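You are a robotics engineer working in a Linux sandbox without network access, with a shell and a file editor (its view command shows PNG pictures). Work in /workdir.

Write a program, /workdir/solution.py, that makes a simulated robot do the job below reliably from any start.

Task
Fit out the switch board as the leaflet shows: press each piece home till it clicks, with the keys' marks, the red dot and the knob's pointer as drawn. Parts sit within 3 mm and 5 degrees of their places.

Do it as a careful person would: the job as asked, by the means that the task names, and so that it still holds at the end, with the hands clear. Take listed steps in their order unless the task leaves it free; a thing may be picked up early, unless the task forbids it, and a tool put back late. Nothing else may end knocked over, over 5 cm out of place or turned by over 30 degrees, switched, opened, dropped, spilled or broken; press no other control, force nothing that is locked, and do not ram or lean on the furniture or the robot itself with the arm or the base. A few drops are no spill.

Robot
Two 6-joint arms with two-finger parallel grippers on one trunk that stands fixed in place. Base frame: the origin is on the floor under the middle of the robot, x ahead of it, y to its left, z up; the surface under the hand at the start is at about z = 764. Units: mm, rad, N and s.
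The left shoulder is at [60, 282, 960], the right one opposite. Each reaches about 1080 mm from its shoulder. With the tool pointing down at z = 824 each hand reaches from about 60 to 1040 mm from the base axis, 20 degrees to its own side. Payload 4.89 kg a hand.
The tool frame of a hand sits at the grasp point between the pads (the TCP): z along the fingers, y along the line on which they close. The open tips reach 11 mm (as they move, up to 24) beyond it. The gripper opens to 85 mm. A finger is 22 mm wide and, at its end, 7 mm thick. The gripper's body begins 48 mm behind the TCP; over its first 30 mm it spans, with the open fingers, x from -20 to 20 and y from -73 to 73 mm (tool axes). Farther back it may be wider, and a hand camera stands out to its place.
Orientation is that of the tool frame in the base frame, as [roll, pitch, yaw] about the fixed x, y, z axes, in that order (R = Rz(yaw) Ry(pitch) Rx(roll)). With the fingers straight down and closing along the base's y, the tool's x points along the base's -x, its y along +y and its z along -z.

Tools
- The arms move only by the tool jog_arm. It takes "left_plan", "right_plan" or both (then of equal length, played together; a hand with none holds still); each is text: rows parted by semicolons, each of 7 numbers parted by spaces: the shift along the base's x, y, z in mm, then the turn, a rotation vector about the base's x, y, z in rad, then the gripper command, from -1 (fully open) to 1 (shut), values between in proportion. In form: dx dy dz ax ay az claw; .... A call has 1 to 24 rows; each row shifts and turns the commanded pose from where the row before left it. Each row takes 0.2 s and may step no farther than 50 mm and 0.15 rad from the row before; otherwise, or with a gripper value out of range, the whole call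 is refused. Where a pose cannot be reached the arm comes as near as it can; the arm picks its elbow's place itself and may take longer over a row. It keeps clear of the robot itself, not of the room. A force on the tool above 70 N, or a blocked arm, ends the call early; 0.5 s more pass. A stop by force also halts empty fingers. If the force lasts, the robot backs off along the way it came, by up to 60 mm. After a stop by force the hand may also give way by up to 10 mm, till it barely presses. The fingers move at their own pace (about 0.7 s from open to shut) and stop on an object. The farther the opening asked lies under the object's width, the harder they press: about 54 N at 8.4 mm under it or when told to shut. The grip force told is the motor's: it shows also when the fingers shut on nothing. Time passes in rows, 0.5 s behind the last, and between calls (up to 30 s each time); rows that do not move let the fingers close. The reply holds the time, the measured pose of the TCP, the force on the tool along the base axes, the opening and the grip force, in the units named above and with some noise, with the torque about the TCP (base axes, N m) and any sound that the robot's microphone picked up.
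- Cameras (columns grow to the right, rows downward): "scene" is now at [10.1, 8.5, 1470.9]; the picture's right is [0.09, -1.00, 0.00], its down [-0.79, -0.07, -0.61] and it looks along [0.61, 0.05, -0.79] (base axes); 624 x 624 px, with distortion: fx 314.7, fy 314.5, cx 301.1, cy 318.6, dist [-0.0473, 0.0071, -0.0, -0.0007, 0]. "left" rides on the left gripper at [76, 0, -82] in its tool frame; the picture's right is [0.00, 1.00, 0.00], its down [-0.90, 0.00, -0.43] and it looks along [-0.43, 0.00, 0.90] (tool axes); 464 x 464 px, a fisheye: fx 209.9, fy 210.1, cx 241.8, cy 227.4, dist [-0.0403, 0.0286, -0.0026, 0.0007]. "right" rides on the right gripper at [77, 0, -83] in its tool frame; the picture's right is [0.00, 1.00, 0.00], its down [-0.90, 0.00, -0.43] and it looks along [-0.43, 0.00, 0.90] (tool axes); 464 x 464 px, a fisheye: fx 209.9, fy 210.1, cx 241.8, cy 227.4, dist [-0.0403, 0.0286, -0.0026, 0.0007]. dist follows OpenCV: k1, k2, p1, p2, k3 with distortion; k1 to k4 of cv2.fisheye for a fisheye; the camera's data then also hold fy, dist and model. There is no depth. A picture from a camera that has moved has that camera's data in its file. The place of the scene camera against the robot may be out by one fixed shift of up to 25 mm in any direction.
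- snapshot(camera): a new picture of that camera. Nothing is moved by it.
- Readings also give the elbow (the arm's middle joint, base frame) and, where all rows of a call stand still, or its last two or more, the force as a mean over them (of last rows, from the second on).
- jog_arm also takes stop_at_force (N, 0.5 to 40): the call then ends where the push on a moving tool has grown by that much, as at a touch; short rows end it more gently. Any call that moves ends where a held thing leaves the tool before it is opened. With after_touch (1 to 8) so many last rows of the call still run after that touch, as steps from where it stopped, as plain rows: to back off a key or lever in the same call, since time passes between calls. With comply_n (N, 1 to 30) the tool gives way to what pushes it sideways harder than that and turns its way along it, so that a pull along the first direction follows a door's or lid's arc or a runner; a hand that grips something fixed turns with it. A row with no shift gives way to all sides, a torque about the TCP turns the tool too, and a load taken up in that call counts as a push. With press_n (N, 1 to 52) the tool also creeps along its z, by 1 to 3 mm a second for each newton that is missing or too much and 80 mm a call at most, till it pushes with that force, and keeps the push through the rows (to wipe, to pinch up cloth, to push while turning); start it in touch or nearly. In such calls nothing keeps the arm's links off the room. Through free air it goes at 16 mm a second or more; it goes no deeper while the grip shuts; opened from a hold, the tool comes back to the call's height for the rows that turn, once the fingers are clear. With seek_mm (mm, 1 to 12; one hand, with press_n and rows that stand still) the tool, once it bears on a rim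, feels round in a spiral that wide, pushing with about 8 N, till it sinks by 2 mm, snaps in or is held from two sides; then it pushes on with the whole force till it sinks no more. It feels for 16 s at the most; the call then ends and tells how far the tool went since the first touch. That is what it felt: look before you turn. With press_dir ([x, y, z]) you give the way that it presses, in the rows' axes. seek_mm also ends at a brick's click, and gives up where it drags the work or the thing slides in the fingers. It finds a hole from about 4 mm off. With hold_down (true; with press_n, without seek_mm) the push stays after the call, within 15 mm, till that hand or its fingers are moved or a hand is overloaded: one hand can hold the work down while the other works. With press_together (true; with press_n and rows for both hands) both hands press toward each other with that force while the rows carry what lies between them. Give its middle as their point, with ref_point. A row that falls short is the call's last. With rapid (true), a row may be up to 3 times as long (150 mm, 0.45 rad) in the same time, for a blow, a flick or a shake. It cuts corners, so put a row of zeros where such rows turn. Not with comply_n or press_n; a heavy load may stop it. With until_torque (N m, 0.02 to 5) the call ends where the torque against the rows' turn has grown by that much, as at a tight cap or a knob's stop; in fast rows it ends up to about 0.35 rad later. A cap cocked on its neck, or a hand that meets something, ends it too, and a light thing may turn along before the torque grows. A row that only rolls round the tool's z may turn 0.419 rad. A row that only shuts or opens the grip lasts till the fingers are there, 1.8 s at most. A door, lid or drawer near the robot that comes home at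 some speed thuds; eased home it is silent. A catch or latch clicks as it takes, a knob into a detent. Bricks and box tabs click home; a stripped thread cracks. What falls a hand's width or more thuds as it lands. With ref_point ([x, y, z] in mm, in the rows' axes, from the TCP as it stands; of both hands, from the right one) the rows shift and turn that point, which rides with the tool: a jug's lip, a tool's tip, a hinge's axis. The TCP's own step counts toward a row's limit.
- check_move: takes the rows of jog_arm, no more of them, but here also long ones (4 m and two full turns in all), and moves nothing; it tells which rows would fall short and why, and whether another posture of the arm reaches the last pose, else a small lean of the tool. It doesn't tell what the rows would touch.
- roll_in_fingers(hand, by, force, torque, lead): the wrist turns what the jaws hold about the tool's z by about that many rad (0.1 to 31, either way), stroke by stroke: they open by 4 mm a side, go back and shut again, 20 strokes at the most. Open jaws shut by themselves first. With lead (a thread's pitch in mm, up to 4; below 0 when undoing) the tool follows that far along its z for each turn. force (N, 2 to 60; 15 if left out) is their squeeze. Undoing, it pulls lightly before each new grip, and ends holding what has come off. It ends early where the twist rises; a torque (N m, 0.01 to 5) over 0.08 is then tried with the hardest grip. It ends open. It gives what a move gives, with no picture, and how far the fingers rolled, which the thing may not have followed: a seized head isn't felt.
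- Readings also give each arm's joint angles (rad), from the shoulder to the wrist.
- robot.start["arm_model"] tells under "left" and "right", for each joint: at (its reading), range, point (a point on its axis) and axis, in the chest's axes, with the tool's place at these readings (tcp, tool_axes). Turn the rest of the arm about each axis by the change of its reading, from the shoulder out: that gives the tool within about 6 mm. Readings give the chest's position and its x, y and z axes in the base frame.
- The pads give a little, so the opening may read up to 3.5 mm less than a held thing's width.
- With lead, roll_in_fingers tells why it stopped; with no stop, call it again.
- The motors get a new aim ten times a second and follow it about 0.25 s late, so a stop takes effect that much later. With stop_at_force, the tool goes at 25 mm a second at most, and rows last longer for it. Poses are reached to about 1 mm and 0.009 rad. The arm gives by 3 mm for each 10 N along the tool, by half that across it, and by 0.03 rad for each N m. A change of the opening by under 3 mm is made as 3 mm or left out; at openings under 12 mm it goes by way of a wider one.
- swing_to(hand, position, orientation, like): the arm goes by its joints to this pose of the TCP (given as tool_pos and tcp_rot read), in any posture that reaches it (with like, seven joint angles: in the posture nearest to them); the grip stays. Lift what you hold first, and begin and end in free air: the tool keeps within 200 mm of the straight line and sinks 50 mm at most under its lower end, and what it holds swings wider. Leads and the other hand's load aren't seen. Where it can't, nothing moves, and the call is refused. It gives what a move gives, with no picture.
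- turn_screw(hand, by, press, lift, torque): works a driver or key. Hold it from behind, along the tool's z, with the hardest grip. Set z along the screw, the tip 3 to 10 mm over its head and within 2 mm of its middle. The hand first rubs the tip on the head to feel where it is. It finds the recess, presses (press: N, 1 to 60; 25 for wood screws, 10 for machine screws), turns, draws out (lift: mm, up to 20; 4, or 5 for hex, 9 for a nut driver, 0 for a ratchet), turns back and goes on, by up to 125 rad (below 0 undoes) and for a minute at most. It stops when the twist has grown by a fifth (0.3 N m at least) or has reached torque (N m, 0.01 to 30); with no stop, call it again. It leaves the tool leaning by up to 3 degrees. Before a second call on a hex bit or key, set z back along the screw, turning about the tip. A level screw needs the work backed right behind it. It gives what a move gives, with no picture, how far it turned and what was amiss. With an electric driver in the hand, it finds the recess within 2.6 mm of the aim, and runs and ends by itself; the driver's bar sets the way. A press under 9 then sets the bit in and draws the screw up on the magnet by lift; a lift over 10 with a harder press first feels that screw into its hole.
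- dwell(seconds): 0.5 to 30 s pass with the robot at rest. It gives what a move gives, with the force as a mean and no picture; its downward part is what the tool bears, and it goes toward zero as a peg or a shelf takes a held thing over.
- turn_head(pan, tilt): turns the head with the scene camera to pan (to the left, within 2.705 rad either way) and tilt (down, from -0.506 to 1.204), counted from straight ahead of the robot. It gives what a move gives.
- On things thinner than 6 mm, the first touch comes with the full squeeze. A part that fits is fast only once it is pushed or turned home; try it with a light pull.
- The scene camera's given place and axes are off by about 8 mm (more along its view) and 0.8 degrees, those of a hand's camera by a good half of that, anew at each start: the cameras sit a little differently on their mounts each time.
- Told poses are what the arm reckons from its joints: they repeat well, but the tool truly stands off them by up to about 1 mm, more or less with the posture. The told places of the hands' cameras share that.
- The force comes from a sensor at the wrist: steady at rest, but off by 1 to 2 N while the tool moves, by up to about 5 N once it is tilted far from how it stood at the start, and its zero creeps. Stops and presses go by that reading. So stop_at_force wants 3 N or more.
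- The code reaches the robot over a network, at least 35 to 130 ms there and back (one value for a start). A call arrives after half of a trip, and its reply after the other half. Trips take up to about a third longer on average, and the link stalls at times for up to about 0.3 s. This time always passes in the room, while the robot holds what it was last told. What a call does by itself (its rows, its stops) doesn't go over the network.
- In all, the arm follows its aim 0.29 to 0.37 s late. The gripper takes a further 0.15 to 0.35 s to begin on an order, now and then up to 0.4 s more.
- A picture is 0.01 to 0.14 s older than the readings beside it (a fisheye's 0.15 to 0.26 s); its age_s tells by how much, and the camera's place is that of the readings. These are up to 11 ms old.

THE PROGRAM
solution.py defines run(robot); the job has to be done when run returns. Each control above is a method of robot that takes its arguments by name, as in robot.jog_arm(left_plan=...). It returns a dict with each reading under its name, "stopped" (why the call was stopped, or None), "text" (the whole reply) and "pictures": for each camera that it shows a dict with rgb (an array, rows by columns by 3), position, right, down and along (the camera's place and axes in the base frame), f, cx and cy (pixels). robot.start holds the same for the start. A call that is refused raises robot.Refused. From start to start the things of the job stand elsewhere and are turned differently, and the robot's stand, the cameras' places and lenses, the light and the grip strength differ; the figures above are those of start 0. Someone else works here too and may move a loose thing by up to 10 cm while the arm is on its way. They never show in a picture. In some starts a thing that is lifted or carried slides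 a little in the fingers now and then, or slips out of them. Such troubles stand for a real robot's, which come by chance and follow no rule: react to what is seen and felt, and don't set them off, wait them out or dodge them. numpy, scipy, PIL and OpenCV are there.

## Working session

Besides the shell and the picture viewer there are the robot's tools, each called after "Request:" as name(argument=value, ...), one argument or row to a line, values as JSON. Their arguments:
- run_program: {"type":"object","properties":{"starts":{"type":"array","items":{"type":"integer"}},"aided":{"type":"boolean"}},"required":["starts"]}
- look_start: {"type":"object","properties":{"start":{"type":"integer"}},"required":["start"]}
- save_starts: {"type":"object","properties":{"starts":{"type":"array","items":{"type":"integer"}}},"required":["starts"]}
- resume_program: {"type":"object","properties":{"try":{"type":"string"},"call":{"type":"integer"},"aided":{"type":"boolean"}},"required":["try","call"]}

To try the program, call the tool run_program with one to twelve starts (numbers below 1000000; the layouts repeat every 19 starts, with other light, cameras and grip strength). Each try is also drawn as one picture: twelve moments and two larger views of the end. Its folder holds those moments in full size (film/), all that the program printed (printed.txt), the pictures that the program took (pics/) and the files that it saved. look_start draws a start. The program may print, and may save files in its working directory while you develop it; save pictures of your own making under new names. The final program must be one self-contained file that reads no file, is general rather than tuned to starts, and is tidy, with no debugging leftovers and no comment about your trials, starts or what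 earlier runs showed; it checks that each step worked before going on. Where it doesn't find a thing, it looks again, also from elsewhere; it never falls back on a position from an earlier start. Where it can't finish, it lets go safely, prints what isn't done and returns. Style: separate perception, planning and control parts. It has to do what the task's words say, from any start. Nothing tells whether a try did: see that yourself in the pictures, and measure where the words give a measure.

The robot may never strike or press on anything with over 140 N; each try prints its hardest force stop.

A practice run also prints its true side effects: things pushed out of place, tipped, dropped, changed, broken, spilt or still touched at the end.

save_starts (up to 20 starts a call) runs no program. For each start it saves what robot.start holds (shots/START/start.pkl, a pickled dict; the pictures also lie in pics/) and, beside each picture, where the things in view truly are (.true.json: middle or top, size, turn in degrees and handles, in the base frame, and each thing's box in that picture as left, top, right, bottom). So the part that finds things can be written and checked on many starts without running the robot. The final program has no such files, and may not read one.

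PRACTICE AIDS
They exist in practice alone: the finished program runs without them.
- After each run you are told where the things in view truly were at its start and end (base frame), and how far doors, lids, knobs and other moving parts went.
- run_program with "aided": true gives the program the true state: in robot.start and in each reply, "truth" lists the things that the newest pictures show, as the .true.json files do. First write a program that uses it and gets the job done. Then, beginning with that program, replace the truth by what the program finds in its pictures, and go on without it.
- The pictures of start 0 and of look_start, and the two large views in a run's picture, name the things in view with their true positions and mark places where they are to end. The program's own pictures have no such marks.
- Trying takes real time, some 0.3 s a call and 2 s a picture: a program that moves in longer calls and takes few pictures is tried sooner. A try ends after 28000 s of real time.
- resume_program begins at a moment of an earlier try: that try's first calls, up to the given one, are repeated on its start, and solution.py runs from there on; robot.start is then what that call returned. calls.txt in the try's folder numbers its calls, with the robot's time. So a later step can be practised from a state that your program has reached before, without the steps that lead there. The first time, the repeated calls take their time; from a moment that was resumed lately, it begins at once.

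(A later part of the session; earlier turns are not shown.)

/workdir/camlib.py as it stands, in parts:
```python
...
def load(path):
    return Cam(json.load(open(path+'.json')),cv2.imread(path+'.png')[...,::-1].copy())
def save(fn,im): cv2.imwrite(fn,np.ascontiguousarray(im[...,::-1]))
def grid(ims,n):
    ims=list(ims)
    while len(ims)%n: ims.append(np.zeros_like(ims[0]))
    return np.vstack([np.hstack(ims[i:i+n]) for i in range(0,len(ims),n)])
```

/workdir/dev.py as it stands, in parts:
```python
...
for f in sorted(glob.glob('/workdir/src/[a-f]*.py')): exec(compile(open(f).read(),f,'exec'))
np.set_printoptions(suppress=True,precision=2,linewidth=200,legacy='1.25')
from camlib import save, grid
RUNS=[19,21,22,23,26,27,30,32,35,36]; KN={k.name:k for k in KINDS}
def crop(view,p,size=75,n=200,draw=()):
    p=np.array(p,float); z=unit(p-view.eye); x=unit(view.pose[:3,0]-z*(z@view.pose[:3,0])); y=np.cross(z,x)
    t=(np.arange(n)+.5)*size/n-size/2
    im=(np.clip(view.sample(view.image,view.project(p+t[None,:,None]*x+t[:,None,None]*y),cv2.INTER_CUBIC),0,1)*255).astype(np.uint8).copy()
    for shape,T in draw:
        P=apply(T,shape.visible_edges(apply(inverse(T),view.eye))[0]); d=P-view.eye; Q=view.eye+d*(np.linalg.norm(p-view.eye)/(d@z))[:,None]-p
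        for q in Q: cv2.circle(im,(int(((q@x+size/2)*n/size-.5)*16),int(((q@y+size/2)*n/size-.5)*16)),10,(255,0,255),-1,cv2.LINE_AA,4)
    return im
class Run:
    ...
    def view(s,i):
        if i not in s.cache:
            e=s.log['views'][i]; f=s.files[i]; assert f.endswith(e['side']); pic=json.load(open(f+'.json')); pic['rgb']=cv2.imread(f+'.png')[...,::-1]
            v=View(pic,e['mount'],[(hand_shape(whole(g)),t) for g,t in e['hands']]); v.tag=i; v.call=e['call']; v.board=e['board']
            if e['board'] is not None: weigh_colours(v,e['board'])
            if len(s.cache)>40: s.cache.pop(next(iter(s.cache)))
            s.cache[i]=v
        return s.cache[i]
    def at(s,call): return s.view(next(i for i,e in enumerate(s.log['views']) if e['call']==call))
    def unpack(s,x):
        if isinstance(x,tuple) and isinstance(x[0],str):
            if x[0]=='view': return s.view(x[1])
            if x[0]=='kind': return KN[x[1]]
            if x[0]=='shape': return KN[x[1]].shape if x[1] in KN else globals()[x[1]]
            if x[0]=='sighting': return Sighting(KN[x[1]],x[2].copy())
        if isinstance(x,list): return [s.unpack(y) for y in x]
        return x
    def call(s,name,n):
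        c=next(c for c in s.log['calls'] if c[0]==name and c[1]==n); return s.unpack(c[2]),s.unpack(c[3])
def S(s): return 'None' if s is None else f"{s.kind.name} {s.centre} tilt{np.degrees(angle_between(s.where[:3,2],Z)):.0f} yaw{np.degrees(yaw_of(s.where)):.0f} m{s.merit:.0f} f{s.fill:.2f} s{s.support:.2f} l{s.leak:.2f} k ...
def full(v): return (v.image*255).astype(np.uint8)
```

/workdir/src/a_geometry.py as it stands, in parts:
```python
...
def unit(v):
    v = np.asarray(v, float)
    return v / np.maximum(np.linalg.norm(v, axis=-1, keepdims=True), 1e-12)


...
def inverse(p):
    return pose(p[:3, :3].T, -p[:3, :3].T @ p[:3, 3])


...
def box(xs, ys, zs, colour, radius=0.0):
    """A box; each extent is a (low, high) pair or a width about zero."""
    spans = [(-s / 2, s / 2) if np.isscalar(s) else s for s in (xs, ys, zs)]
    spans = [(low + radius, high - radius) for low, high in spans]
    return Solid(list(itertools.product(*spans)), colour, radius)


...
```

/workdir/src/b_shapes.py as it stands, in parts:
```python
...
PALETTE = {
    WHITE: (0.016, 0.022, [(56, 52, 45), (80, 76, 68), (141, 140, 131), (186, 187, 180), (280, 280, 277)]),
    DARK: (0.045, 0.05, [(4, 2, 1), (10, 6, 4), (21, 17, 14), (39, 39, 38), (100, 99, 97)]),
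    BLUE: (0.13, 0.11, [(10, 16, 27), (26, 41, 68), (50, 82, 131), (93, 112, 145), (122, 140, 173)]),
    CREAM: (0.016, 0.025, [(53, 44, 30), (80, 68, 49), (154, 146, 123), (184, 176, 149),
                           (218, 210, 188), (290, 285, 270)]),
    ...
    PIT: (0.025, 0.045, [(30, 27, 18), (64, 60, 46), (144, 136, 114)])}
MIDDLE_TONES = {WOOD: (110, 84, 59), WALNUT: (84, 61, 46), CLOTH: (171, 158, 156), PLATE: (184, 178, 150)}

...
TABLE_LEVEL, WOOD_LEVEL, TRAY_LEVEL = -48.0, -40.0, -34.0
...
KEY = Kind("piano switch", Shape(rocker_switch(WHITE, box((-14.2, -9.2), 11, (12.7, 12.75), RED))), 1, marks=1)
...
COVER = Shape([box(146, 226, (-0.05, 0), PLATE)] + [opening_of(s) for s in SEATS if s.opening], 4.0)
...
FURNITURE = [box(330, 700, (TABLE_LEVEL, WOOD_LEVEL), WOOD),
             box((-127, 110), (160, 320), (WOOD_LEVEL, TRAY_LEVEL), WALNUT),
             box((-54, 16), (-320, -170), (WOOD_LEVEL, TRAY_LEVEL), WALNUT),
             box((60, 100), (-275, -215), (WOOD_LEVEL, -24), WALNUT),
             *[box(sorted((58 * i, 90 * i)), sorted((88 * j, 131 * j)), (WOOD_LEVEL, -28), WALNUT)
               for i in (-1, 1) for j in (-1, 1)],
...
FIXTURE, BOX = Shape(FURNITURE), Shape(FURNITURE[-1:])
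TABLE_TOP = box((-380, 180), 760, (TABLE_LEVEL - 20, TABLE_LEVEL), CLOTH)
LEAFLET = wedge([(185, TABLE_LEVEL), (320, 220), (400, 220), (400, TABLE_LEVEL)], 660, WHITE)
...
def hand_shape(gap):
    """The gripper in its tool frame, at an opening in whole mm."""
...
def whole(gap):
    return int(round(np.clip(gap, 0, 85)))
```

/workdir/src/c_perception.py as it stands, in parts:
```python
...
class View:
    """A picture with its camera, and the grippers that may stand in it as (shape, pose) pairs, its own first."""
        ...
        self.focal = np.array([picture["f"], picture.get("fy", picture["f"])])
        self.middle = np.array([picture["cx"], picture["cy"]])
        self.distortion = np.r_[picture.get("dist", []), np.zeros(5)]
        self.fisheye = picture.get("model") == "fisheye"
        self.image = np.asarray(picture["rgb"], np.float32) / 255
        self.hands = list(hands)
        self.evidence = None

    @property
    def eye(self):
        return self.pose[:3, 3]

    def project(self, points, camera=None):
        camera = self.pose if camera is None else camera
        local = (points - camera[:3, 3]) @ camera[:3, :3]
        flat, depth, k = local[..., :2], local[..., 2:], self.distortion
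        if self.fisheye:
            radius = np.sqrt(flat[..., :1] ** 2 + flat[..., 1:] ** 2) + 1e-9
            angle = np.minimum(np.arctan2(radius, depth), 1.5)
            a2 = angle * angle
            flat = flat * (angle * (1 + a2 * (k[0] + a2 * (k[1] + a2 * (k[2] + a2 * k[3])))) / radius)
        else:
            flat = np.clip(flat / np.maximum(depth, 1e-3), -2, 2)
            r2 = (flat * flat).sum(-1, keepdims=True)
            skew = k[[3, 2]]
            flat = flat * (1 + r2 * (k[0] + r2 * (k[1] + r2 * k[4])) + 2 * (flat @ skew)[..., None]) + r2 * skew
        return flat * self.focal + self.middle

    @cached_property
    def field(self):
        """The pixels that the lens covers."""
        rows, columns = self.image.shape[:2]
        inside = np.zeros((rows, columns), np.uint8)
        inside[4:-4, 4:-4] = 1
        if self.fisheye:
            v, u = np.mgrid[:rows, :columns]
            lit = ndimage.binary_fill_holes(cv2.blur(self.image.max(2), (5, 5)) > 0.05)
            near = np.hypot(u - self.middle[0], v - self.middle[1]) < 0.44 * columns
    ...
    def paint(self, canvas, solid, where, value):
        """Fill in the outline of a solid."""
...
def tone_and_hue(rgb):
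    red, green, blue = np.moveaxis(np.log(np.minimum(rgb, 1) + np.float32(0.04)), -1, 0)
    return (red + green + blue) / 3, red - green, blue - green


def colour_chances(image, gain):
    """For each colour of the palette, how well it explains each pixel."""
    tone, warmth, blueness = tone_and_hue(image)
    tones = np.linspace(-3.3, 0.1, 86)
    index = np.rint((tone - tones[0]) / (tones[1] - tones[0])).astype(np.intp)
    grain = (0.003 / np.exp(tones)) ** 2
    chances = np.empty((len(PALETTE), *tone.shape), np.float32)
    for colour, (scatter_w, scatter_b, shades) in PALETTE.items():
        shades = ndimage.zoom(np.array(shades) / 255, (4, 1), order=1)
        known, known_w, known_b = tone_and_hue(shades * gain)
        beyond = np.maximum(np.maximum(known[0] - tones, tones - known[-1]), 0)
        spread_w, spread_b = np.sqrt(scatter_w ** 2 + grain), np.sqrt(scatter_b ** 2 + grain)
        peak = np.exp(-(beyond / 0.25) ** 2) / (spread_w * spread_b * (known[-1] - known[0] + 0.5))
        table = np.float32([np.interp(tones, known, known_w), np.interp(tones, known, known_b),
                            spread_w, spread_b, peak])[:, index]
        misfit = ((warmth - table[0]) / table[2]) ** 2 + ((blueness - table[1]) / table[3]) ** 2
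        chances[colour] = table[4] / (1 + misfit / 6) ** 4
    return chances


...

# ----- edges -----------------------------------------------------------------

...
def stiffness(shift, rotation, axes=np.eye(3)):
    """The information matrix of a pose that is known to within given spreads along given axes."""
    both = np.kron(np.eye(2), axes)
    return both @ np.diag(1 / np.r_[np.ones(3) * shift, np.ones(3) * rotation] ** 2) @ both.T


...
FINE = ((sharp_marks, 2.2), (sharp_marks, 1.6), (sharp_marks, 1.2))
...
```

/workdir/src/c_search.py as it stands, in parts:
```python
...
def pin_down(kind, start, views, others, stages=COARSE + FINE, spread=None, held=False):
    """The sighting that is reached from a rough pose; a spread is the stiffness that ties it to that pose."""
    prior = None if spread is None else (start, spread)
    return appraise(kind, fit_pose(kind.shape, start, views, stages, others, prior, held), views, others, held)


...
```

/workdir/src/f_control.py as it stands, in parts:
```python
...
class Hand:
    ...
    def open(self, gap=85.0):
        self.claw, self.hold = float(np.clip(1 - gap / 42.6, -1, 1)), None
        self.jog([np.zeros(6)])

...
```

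View /workdir/runs/011_start26/film.png

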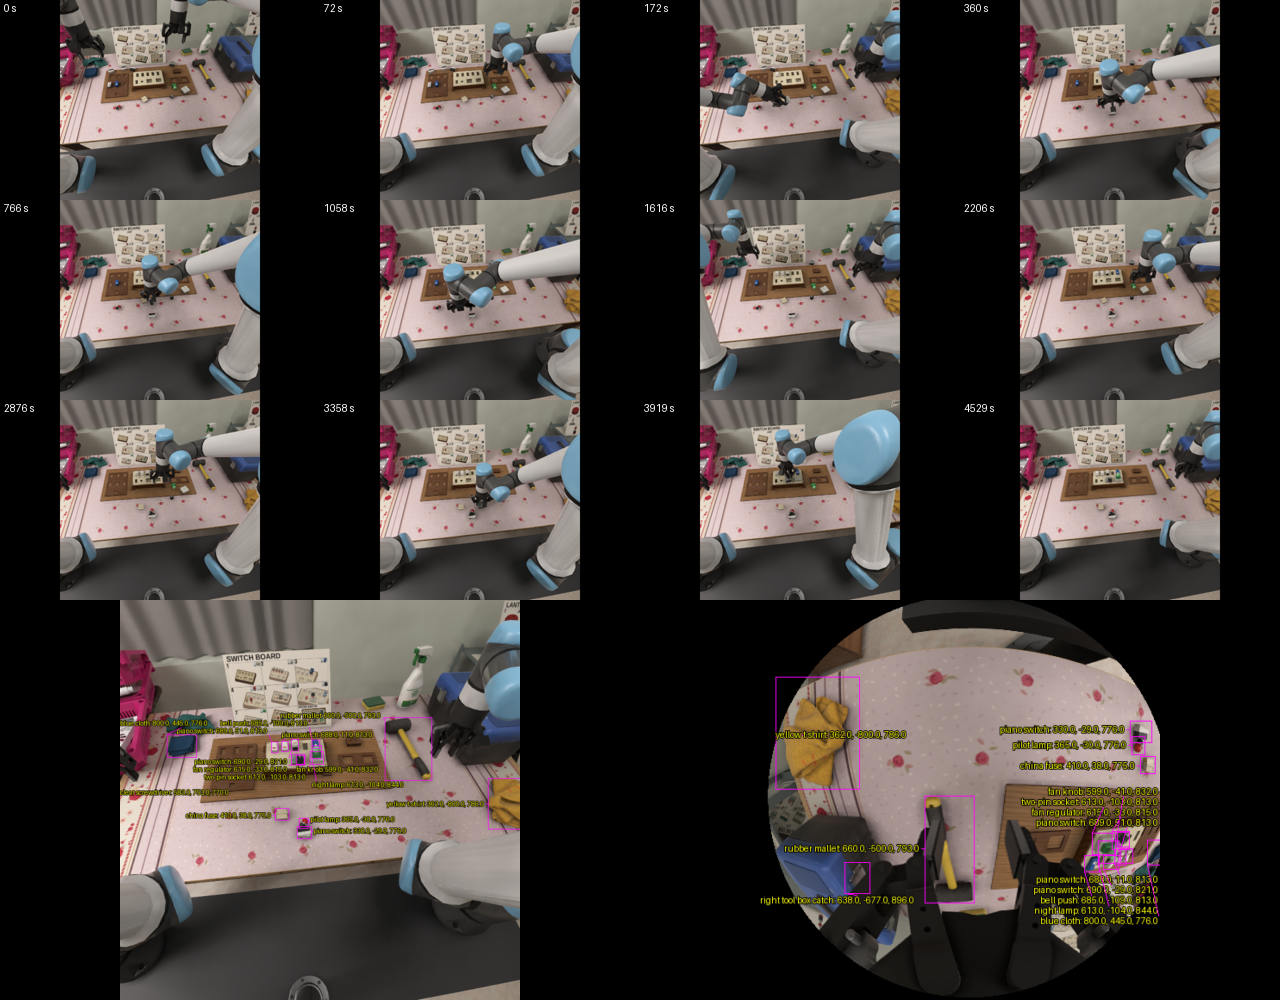

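```bash
cd /workdir; cat > t_a.py <<'E'
exec(open('dev.py').read())
import copy
def evid(v,colour):
    w=copy.copy(v); e=v.evidence[colour].astype(np.float32); w.image=np.dstack([np.clip(e/2,0,1),np.clip(e/2,0,1)*.8,np.clip(-e/2,0,1)]); return w
ims=[];ev=[]
for name,ns in (('011_start19',(138,351,896)),('011_start26',(201,1257))):
    R=Run(name)
    for n in ns:
        (s,v,o),r=R.call('still_there',n)
        seen=pin_down(s.kind,s.where,[v],o,FINE,stiffness(0.5,0.02)); print(name,n,S(seen))
        c=WHITE if s.kind is KEY else CREAM
        ims.append(crop(v,s.centre,90,220,[seen.body])); ev.append(crop(evid(v,c),s.centre,90,220))
R=Run('011_start26')
for n,p,c in ((1324,(410,38,775),CREAM),(888,(365,-30,776),RED),(596,(330,-29,776),WHITE)):
    cs=[c for c in R.log['calls'] if c[0]=='find_parts' and c[1]<=n]; a=R.unpack(cs[-1][2]); v=a[0][0]
    ims.append(crop(v,p,90,220)); ev.append(crop(evid(v,c),p,90,220))
save('pics/a.png',grid(ims+ev,8))
E
python3 t_a.py
```

```text
011_start19 138 piano switch [500.89  18.42 779.52] tilt1 yaw-95 m-796 f-0.68 s0.59 l0.10 k0.39
011_start19 351 piano switch [501.43  18.37 780.54] tilt0 yaw-94 m-719 f-0.58 s0.67 l0.12 k0.39
011_start19 896 china fuse [449.74  98.65 772.04] tilt90 yaw-87 m68 f0.33 s0.27 l0.66 k0.00
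011_start26 201 piano switch [353.27 -31.49 781.43] tilt1 yaw-88 m-1824 f-1.36 s0.63 l0.00 k0.39
011_start26 1257 china fuse [458.73  14.9  774.88] tilt96 yaw104 m76 f0.12 s0.29 l0.00 k0.00
```

View /workdir/pics/a.png

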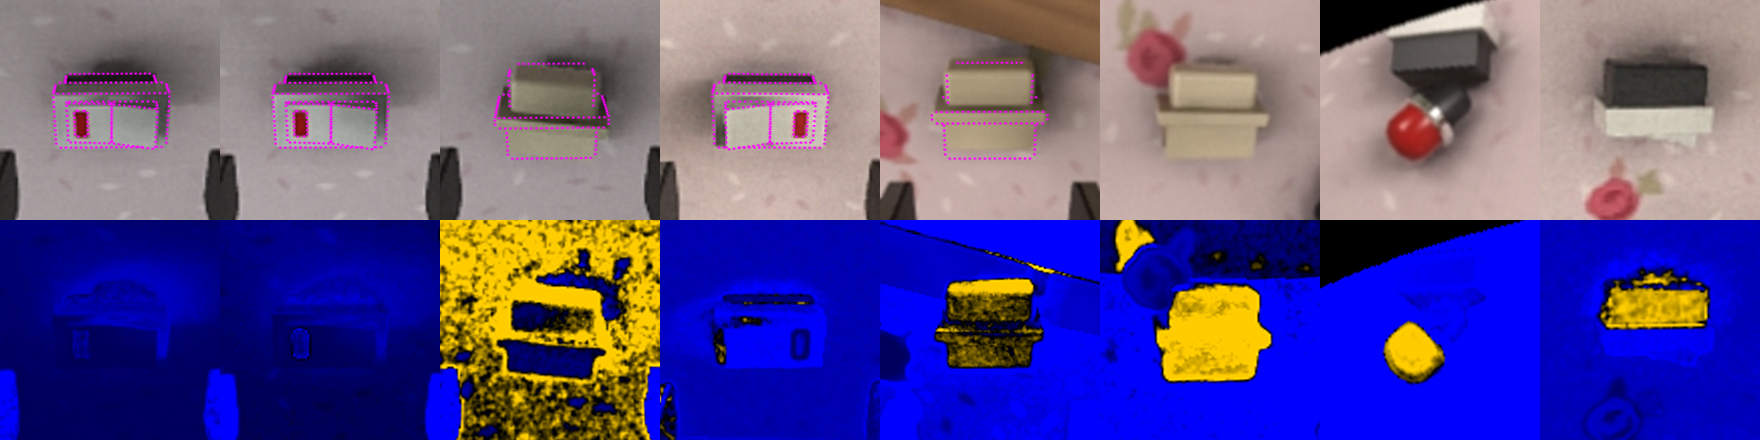

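```bash
cd /workdir; cat > t_a.py <<'E'
exec(open('dev.py').read())
def labels_of(view,board):
    labels = np.full(view.image.shape[:2], CLOTH, np.uint8); near = np.zeros_like(labels); view.paint(near, TABLE_TOP, board, 1)
    for solid in FURNITURE + COVER.solids: view.paint(labels, solid, board, int(solid.colour))
    return np.where(near*view.clear>0,labels,255)
R=Run('011_start19')
ims=[]
for n in (18,22,26,28,138,142,351,504,896,113,44,48,54):
    v=R.at(n); b=R.log['views'][-1]['board'] if v.board is None else v.board; L=labels_of(v,b); t,w,bl=tone_and_hue(cv2.GaussianBlur(v.image,(0,0),1))
    s=f"{n:4d} {R.log['views'][v.tag]['side'][0]} all {t[v.field>0].mean():.2f} {w[v.field>0].mean():.3f} {bl[v.field>0].mean():.3f}"
    for c,nm in ((CLOTH,'cloth'),(WOOD,'wood'),(WALNUT,'waln'),(PLATE,'plate')):
        m=L==c
        s+=f" | {nm} {m.sum()//1000:3d}k "+(f"{np.median(t[m]):.2f} {np.median(w[m]):.3f} {np.median(bl[m]):.3f}" if m.sum()>300 else ' '*17)
    print(s)
    if n in (22,138,351,896):
        m=L==CLOTH; ims+=[full(v),np.uint8(np.clip(np.dstack([w-np.median(w[m])]*3)*1500+128,0,255)),np.uint8(np.clip(np.dstack([bl-np.median(bl[m])]*3)*1500+128,0,255))]
save('pics/a.png',cv2.resize(grid([ims[k*3+j] for j in range(3) for k in range(4)],4),None,fx=.75,fy=.75,interpolation=cv2.INTER_AREA))
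E
python3 t_a.py
```

```text
  18 l all -1.20 0.079 -0.112 | cloth   2k -0.67 0.069 0.006 | wood  27k -1.11 0.221 -0.296 | waln  14k -1.29 0.214 -0.181 | plate  19k -0.43 0.021 -0.132
  22 l all -1.26 0.117 -0.062 | cloth   6k -0.44 0.062 0.011 | wood  20k -1.12 0.224 -0.292 | waln  27k -1.31 0.245 -0.208 | plate   3k -0.51 0.023 -0.144
  26 l all -1.05 0.119 -0.081 | cloth  44k -0.33 0.056 0.010 | wood  24k -1.03 0.223 -0.294 | waln  20k -1.33 0.266 -0.242 | plate   5k -0.48 0.024 -0.153
  28 l all -1.13 0.105 -0.095 | cloth  47k -0.45 0.057 0.009 | wood  27k -1.15 0.221 -0.293 | waln  15k -1.48 0.251 -0.231 | plate   8k -0.53 0.023 -0.144
 138 l all -1.18 0.107 -0.101 | cloth  47k -0.50 0.056 0.006 | wood  44k -1.00 0.197 -0.246 | waln   8k -1.35 0.227 -0.280 | plate   6k -1.95 0.403 -0.501
 142 l all -1.04 0.089 -0.072 | cloth  52k -0.41 0.055 0.008 | wood  39k -0.83 0.113 -0.149 | waln   6k -1.27 0.248 -0.293 | plate   0k -1.94 0.427 -0.546
 351 l all -1.14 0.108 -0.103 | cloth  47k -0.45 0.056 0.007 | wood  44k -0.99 0.202 -0.257 | waln   8k -1.37 0.231 -0.283 | plate   6k -1.84 0.391 -0.480
 504 l all -1.17 0.079 -0.056 | cloth  43k -0.43 0.056 0.009 | wood  12k -1.03 0.229 -0.307 | waln   8k -1.39 0.288 -0.280 | plate   2k -0.46 0.025 -0.137
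 896 l all -1.06 0.090 -0.059 | cloth  56k -0.50 0.055 0.007 | wood  44k -0.79 0.126 -0.015 | waln   0k -1.35 0.265 -0.262 | plate   0k                  
 113 r all -1.05 0.089 -0.162 | cloth  11k -0.43 0.079 -0.027 | wood  27k -1.08 0.243 -0.336 | waln   6k -1.20 0.235 -0.258 | plate  34k -0.43 0.040 -0.166
  44 r all -1.07 0.097 -0.157 | cloth   2k -0.61 0.086 -0.026 | wood  32k -1.06 0.244 -0.334 | waln  10k -1.37 0.249 -0.291 | plate  19k -0.30 0.040 -0.158
  48 r all -1.17 0.110 -0.151 | cloth   6k -0.65 0.088 -0.035 | wood  34k -1.06 0.238 -0.320 | waln  14k -1.28 0.255 -0.266 | plate   3k -0.25 0.030 -0.120
  54 r all -1.04 0.119 -0.138 | cloth  47k -0.40 0.077 -0.026 | wood  32k -1.06 0.242 -0.332 | waln  14k -1.38 0.276 -0.292 | plate   9k -0.45 0.042 -0.174
```

View /workdir/pics/a.png

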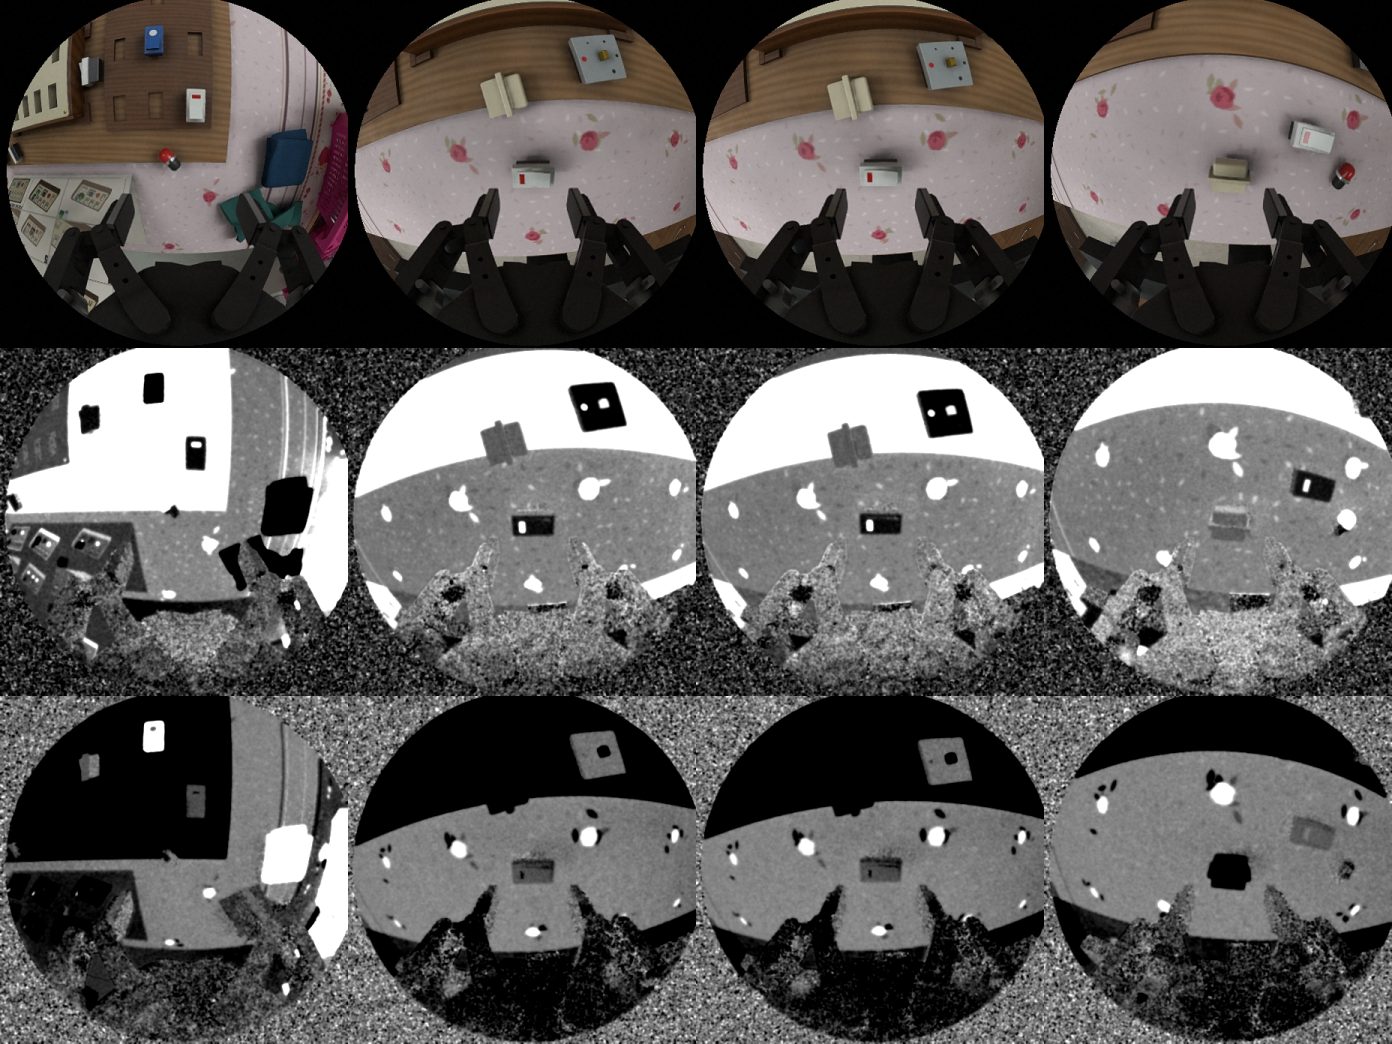

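```bash
cd /workdir
cat t_palette.py; cat t_find.py
```

```text
from dev import *
data,poses=pickle.load(open('colours.pkl','rb'))
names='WHITE DARK BLUE CREAM RED CHROME GREY BRASS GREEN MINT WOOD WALNUT CLOTH PLATE PIT'.split()
W=np.array([.43,.33,.23])
for c,n in enumerate(names):
    P=[d[4]*W/d[3] for d in data if d[2]==c]
    if not P: print(n,'none'); continue
    P=np.vstack(P); l=np.log(P+.04); f=np.c_[l[:,0]-l[:,1],l[:,2]-l[:,1],l.mean(1)]
    qs=np.percentile(f[:,2],[1.5,10,30,70,90,98.5]); A=[]
    for q in qs:
        i=np.argsort(np.abs(f[:,2]-q))[:max(30,len(f)//30)]; A.append(np.median(P[i],0))
    A=np.array(A); la=np.log(A+.04); fa=np.c_[la[:,0]-la[:,1],la[:,2]-la[:,1],la.mean(1)]
    r=np.c_[[f[:,k]-np.interp(f[:,2],fa[:,2],fa[:,k]) for k in (0,1)]].T
    print(n,len(P),[tuple(int(x) for x in a*255) for a in A],np.percentile(np.abs(r),68,axis=0).round(3),np.percentile(np.abs(r),95,axis=0).round(3))
for s in RUNS:
    log=pickle.load(open(f'runs/007_start{s}/log.pkl','rb'))
    T={t['name']:t for v in log['views'] for t in v['truth']}; B=np.array(T['switch board']['centre'])
    print(s,[(k[:10],(np.array(t['centre'])-B*[1,1,0]).astype(int).tolist(),t.get('size'),t.get('yaw')) for k,t in T.items() if k in('switch leaflet','rubber mallet')], [k for k in T if k not in [q.name for q in KINDS]] if s==19 else '')
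from dev import *
cal=pickle.load(open('calib.pkl','rb')); KN={k.name:k for k in KINDS}; ims=[]
for s in map(int,sys.argv[1:]):
    log=pickle.load(open(f'runs/007_start{s}/log.pkl','rb')); board=cal[s]['bleft']; t0=time.time()
    V=[View(v['pic'],cal[s][v['side']],[(hand_shape(whole(v['gap'])),v['tool'])]) for v in log['views']]
    for v in V: weigh_colours(v,board)
    T={}
    for v in log['views']:
        for t in v['truth']:
            if t['name'] in KN: T[(t['name'],round(t['centre'][0]/15),round(t['centre'][1]/15))]=t
    T=list(T.values()); t1=time.time()
    F=find_parts(V,board,(-270,200),(-360,360),KINDS); print('start',s,len(F),round(t1-t0,1),round(time.time()-t1,1))
    used=set(); row=[]; pickle.dump((board,[(f.kind.name,f.where) for f in F]),open(f'found{s}.pkl','wb'))
    for f in F:
        i=min(range(len(T)),key=lambda i:np.linalg.norm(T[i]['centre']-f.centre)); t=T[i]; d=f.centre-t['centre']; tilt=np.degrees(angle_between(f.where[:3,2],Z))
        ok=t['name']==f.kind.name and np.linalg.norm(d)<3 and abs(tilt-t['tilt'])<6; used.add(i)
        if not ok or f.support<.5 or f.fill<1 or f.leak>.1 or f.marked<-.03 or '-v' in sys.argv: print('  ','ok ' if ok else 'BAD',f.kind.name,(f.centre-board[:3,3]).round(),d.round(1),int(tilt),t['tilt'],'m%.0f fill%.2f sup%.2f leak%.2f mk%.2f'%(f.merit,f.fill,f.support,f.leak,f.marked))
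        row.append(crop(views_of(f.centre,V,[(BOX,board)])[0],f.centre,75,150,[f.body]))
    for i,t in enumerate(T):
        if i not in used: print('   MISS',t['name'],(t['centre']-board[:3,3]).round(),t['tilt'])
    ims+=(row+[np.zeros((150,150,3),np.uint8)]*12)[:12]
save('pics/a.png',grid(ims,12))
```

```bash
cd /workdir; python3 - <<'E'
s=open('src/c_perception.py').read()
a=s.index("def colour_chances"); b=s.index("# ----- edges")
new='''def colour_chance(values, colour, gain):
    """How well a colour of the palette explains pixels with given tones and hues."""
    tone, warmth, blueness = values
    scatter_w, scatter_b, shades = PALETTE[colour]
    tones = np.linspace(-3.3, 0.1, 86)
    grain = (0.003 / np.exp(tones)) ** 2
    known, known_w, known_b = tone_and_hue(ndimage.zoom(np.array(shades) / 255, (4, 1), order=1) * gain)
    beyond = np.maximum(np.maximum(known[0] - tones, tones - known[-1]), 0)
    spread_w, spread_b = np.sqrt(scatter_w ** 2 + grain), np.sqrt(scatter_b ** 2 + grain)
    peak = np.exp(-(beyond / 0.25) ** 2) / (spread_w * spread_b * (known[-1] - known[0] + 0.5))
    table = np.float32([np.interp(tones, known, known_w), np.interp(tones, known, known_b), spread_w, spread_b, peak])
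    table = table[:, np.rint((tone - tones[0]) / (tones[1] - tones[0])).astype(np.intp)]
    misfit = ((warmth - table[0]) / table[2]) ** 2 + ((blueness - table[1]) / table[3]) ** 2
    return table[4] / (1 + misfit / 6) ** 4


def backdrop(view, board):
    """The colour that each pixel would show of the bare table and board; -1 where it looks past them."""
    camera = inverse(board) @ view.pose
    eye, rays = camera[:3, 3], view.rays @ camera[:3, :3].T
    labels, nearest = np.full(rays.shape[:2], -1, np.int8), np.full(rays.shape[:2], np.inf)
    for solid in [TABLE_TOP, LEAFLET_FOOT, *FURNITURE, *COVER.solids]:
        low, high = ((bound - eye) / rays for bound in (solid.points.min(0), solid.points.max(0)))
        enter, leave = np.minimum(low, high).max(2), np.maximum(low, high).min(2)
        hit = (enter < leave) & (enter > 0) & (enter < nearest)
        labels[hit], nearest[hit] = solid.colour, enter[hit]
    return cv2.resize(labels, view.image.shape[1::-1], interpolation=cv2.INTER_NEAREST)


def light_gains(view, labels):
    """How much brighter than in the palette each surface shows in each channel, and the same for the whole view."""
    gains, weights = {}, {}
    for colour, (middle, steadiness) in MIDDLE_TONES.items():
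        pixels = view.image[(labels == colour) & (view.clear > 0)][::5]
        if len(pixels) > 150:
            shade = np.median(pixels[:, 1]) + 0.01
            median = shade * np.median((pixels + 0.01) / (pixels[:, 1:2] + 0.01), axis=0) - 0.01
            if median.max() < 0.95:
                gains[colour] = np.log(np.maximum(median, 0.01) * 255 / middle)
                weights[colour] = steadiness * min(len(pixels), 600)
    overall = np.average(list(gains.values()), axis=0, weights=list(weights.values())) if gains else np.full(3, 0.3)
    return np.exp(overall)


def weigh_colours(view, board, fitted=()):
    """Note in a view how much better each part's colour explains each pixel than what is known to be there."""
    labels = backdrop(view, board)
    gain = light_gains(view, labels)
    values = tone_and_hue(cv2.GaussianBlur(view.image, (0, 0), 0.6))
    chances = np.array([colour_chance(values, colour, gain) for colour in range(len(PALETTE))])
    expected = np.uint8([labels == colour for colour in range(len(PALETTE))])
    expected[WOOD] |= expected[WALNUT]
    expected[PLATE] |= expected[PIT]
    expected[DARK] = view.covered
    for shape, where in fitted:
        for solid in shape.solids:
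            view.paint(expected[solid.colour], solid, where, 1)
    ground = np.max([chance * cv2.dilate(area, np.ones((7, 7), np.uint8)) for chance, area in zip(chances, expected)], 0)
    chances = chances[:WOOD] + 1.5
    rivals = 0.3 * np.maximum(np.log(chances / chances.max(0)), -5)
    evidence = np.minimum(np.log(chances / (ground + 3)), np.where(labels < 0, 0.4, 2))
    view.evidence = np.clip(evidence + rivals, -2, 2).astype(np.float16) * view.field


'''
s=s[:a]+new+s[b:]
s=s.replace('''    @cached_property
    def field(self):''','''    @property
    def rays(self):
        """For every second pixel of a fisheye, the direction in which it looks, in the camera's axes."""
        rows, columns = self.image.shape[:2]
        flat = (np.mgrid[0.5:columns:2, 0.5:rows:2].T - self.middle) / self.focal
        radius = np.linalg.norm(flat, axis=2, keepdims=True)
        angles = np.linspace(0, 1.5, 200)
        radii = angles * np.polyval(np.r_[self.distortion[3::-1], 1], angles ** 2)
        angle = np.interp(radius, np.maximum.accumulate(radii), angles)
        return np.dstack([unit(flat) * np.sin(angle), np.cos(angle)])

    @cached_property
    def field(self):''')
open('src/c_perception.py','w').write(s)
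s=open('src/b_shapes.py').read()
s=s.replace("MIDDLE_TONES = {WOOD: (110, 84, 59), WALNUT: (84, 61, 46), CLOTH: (171, 158, 156), PLATE: (184, 178, 150)}",
"# The usual look of the large surfaces, and how well each tells the colour of the light.\nMIDDLE_TONES = {WOOD: ((110, 84, 59), 0.3), WALNUT: ((84, 61, 46), 0.03), CLOTH: ((171, 158, 156), 1.0),\n                PLATE: ((184, 178, 150), 0.6)}")
s=s.replace("TABLE_TOP = box((-380, 180), 760, (TABLE_LEVEL - 20, TABLE_LEVEL), CLOTH)","TABLE_TOP = box((-410, 200), 1000, (TABLE_LEVEL - 20, TABLE_LEVEL), CLOTH)\nLEAFLET_FOOT = box((200, 400), 660, (TABLE_LEVEL, 220), -1)")
open('src/b_shapes.py','w').write(s)
E
cat > t_a.py <<'E'
exec(open('dev.py').read())
cal=pickle.load(open('calib.pkl','rb'))
ims=[]; pal=np.random.default_rng(1).integers(40,255,(16,3)).astype(np.uint8)
rows={c:[] for c in (WOOD,WALNUT,PLATE,CLOTH)}
for s in RUNS:
    log=pickle.load(open(f'runs/007_start{s}/log.pkl','rb')); board=cal[s]['bleft']; D={}
    for k,v in enumerate(log['views']):
        V=View(v['pic'],cal[s][v['side']],[(hand_shape(whole(v['gap'])),v['tool'])]); t0=time.time(); L=backdrop(V,board); dt=time.time()-t0
        f=np.dstack(tone_and_hue(cv2.GaussianBlur(V.image,(0,0),.6)))
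        med={c:np.median(f[(L==c)&(V.clear>0)],0) for c in rows if ((L==c)&(V.clear>0)).sum()>2500}
        if CLOTH in med:
            for c in med: D.setdefault((v['side'],c),[]).append(med[c]-(med[CLOTH] if c!=CLOTH else 0))
        if s in (19,22) and k in (0,7,10): ims.append(np.uint8(.6*full(V)+.4*pal[L]))
    for side in ('left','right'): print(s,side[0],' | '.join(f"{np.mean(D[side,c],0).round(3)} ±{np.std(D[side,c],0).round(3)}" if (side,c) in D else '-' for c in (CLOTH,WOOD,PLATE)))
print(dt); save('pics/a.png',grid(ims,3))
E
sed -i "s/precision=2/precision=3/" dev.py; python3 t_a.py
```

```text
19 l [-0.508  0.061  0.005] ±[0.107 0.003 0.006] | [-0.603  0.158 -0.293] ±[0.099 0.006 0.014] | [ 0.033 -0.039 -0.148] ±[0.13  0.003 0.01 ]
19 r [-0.5    0.081 -0.029] ±[0.12  0.004 0.004] | [-0.575  0.16  -0.3  ] ±[0.101 0.005 0.01 ] | [ 0.145 -0.041 -0.134] ±[0.164 0.008 0.02 ]
21 l [-0.469  0.084  0.005] ±[0.11  0.004 0.005] | [-0.613  0.158 -0.298] ±[0.103 0.007 0.01 ] | [ 0.045 -0.041 -0.149] ±[0.144 0.005 0.01 ]
21 r [-0.549  0.11  -0.01 ] ±[0.112 0.006 0.004] | [-0.618  0.16  -0.308] ±[0.119 0.004 0.006] | [ 0.075 -0.042 -0.144] ±[0.167 0.008 0.021]
22 l [-0.429  0.077 -0.004] ±[0.136 0.004 0.005] | [-0.592  0.16  -0.294] ±[0.12  0.006 0.009] | [ 0.038 -0.04  -0.146] ±[0.155 0.004 0.008]
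22 r [-0.449  0.063 -0.002] ±[0.112 0.004 0.003] | [-0.576  0.16  -0.301] ±[0.105 0.004 0.006] | [ 0.127 -0.042 -0.139] ±[0.173 0.006 0.018]
23 l [-0.454  0.05   0.006] ±[0.104 0.002 0.004] | [-0.556  0.16  -0.291] ±[0.101 0.004 0.009] | [ 0.076 -0.039 -0.142] ±[0.133 0.003 0.006]
23 r [-0.415  0.061  0.012] ±[0.073 0.002 0.002] | [-0.581  0.16  -0.296] ±[0.108 0.003 0.006] | [ 0.128 -0.038 -0.139] ±[0.18  0.004 0.016]
26 l [-0.413  0.13  -0.029] ±[0.093 0.003 0.006] | [-0.585  0.166 -0.301] ±[0.104 0.006 0.011] | [ 0.046 -0.04  -0.145] ±[0.151 0.004 0.009]
26 r [-0.257  0.114 -0.042] ±[0.086 0.005 0.004] | [-0.589  0.166 -0.308] ±[0.077 0.004 0.005] | [ 0.085 -0.043 -0.137] ±[0.132 0.01  0.021]
27 l [-0.277  0.054 -0.04 ] ±[0.098 0.006 0.004] | [-0.556  0.165 -0.302] ±[0.069 0.007 0.011] | [ 0.076 -0.041 -0.14 ] ±[0.102 0.008 0.007]
27 r [-0.336  0.1   -0.07 ] ±[0.074 0.003 0.003] | [-0.576  0.165 -0.308] ±[0.091 0.005 0.008] | [ 0.106 -0.047 -0.125] ±[0.159 0.016 0.033]
30 l [-0.407  0.036  0.015] ±[0.13  0.002 0.004] | [-0.59   0.158 -0.291] ±[0.104 0.003 0.008] | [ 0.035 -0.039 -0.142] ±[0.144 0.003 0.005]
30 r [-0.478 -0.062  0.062] ±[0.115 0.002 0.003] | [-0.582  0.161 -0.299] ±[0.112 0.003 0.008] | [ 0.111 -0.036 -0.139] ±[0.18  0.005 0.018]
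32 l [-0.421  0.027  0.012] ±[0.111 0.002 0.005] | [-0.593  0.161 -0.297] ±[0.084 0.004 0.009] | [ 0.066 -0.038 -0.145] ±[0.115 0.003 0.006]
32 r [-0.473  0.047  0.012] ±[0.093 0.003 0.002] | [-0.604  0.161 -0.302] ±[0.109 0.002 0.005] | [ 0.114 -0.04  -0.138] ±[0.164 0.004 0.018]
35 l [-0.412  0.099 -0.03 ] ±[0.102 0.003 0.004] | [-0.634  0.159 -0.292] ±[0.103 0.007 0.014] | [ 0.034 -0.039 -0.144] ±[0.159 0.003 0.007]
35 r [-0.499  0.063 -0.001] ±[0.131 0.006 0.004] | [-0.593  0.158 -0.302] ±[0.141 0.005 0.01 ] | [ 0.161 -0.042 -0.135] ±[0.185 0.011 0.02 ]
36 l [-0.373  0.116 -0.065] ±[0.141 0.002 0.007] | [-0.572  0.167 -0.302] ±[0.115 0.004 0.013] | [ 0.064 -0.037 -0.142] ±[0.153 0.003 0.008]
36 r [-0.37   0.095 -0.045] ±[0.119 0.003 0.004] | [-0.591  0.168 -0.306] ±[0.084 0.005 0.011] | [ 0.077 -0.039 -0.136] ±[0.143 0.007 0.021]
0.09937810897827148
```

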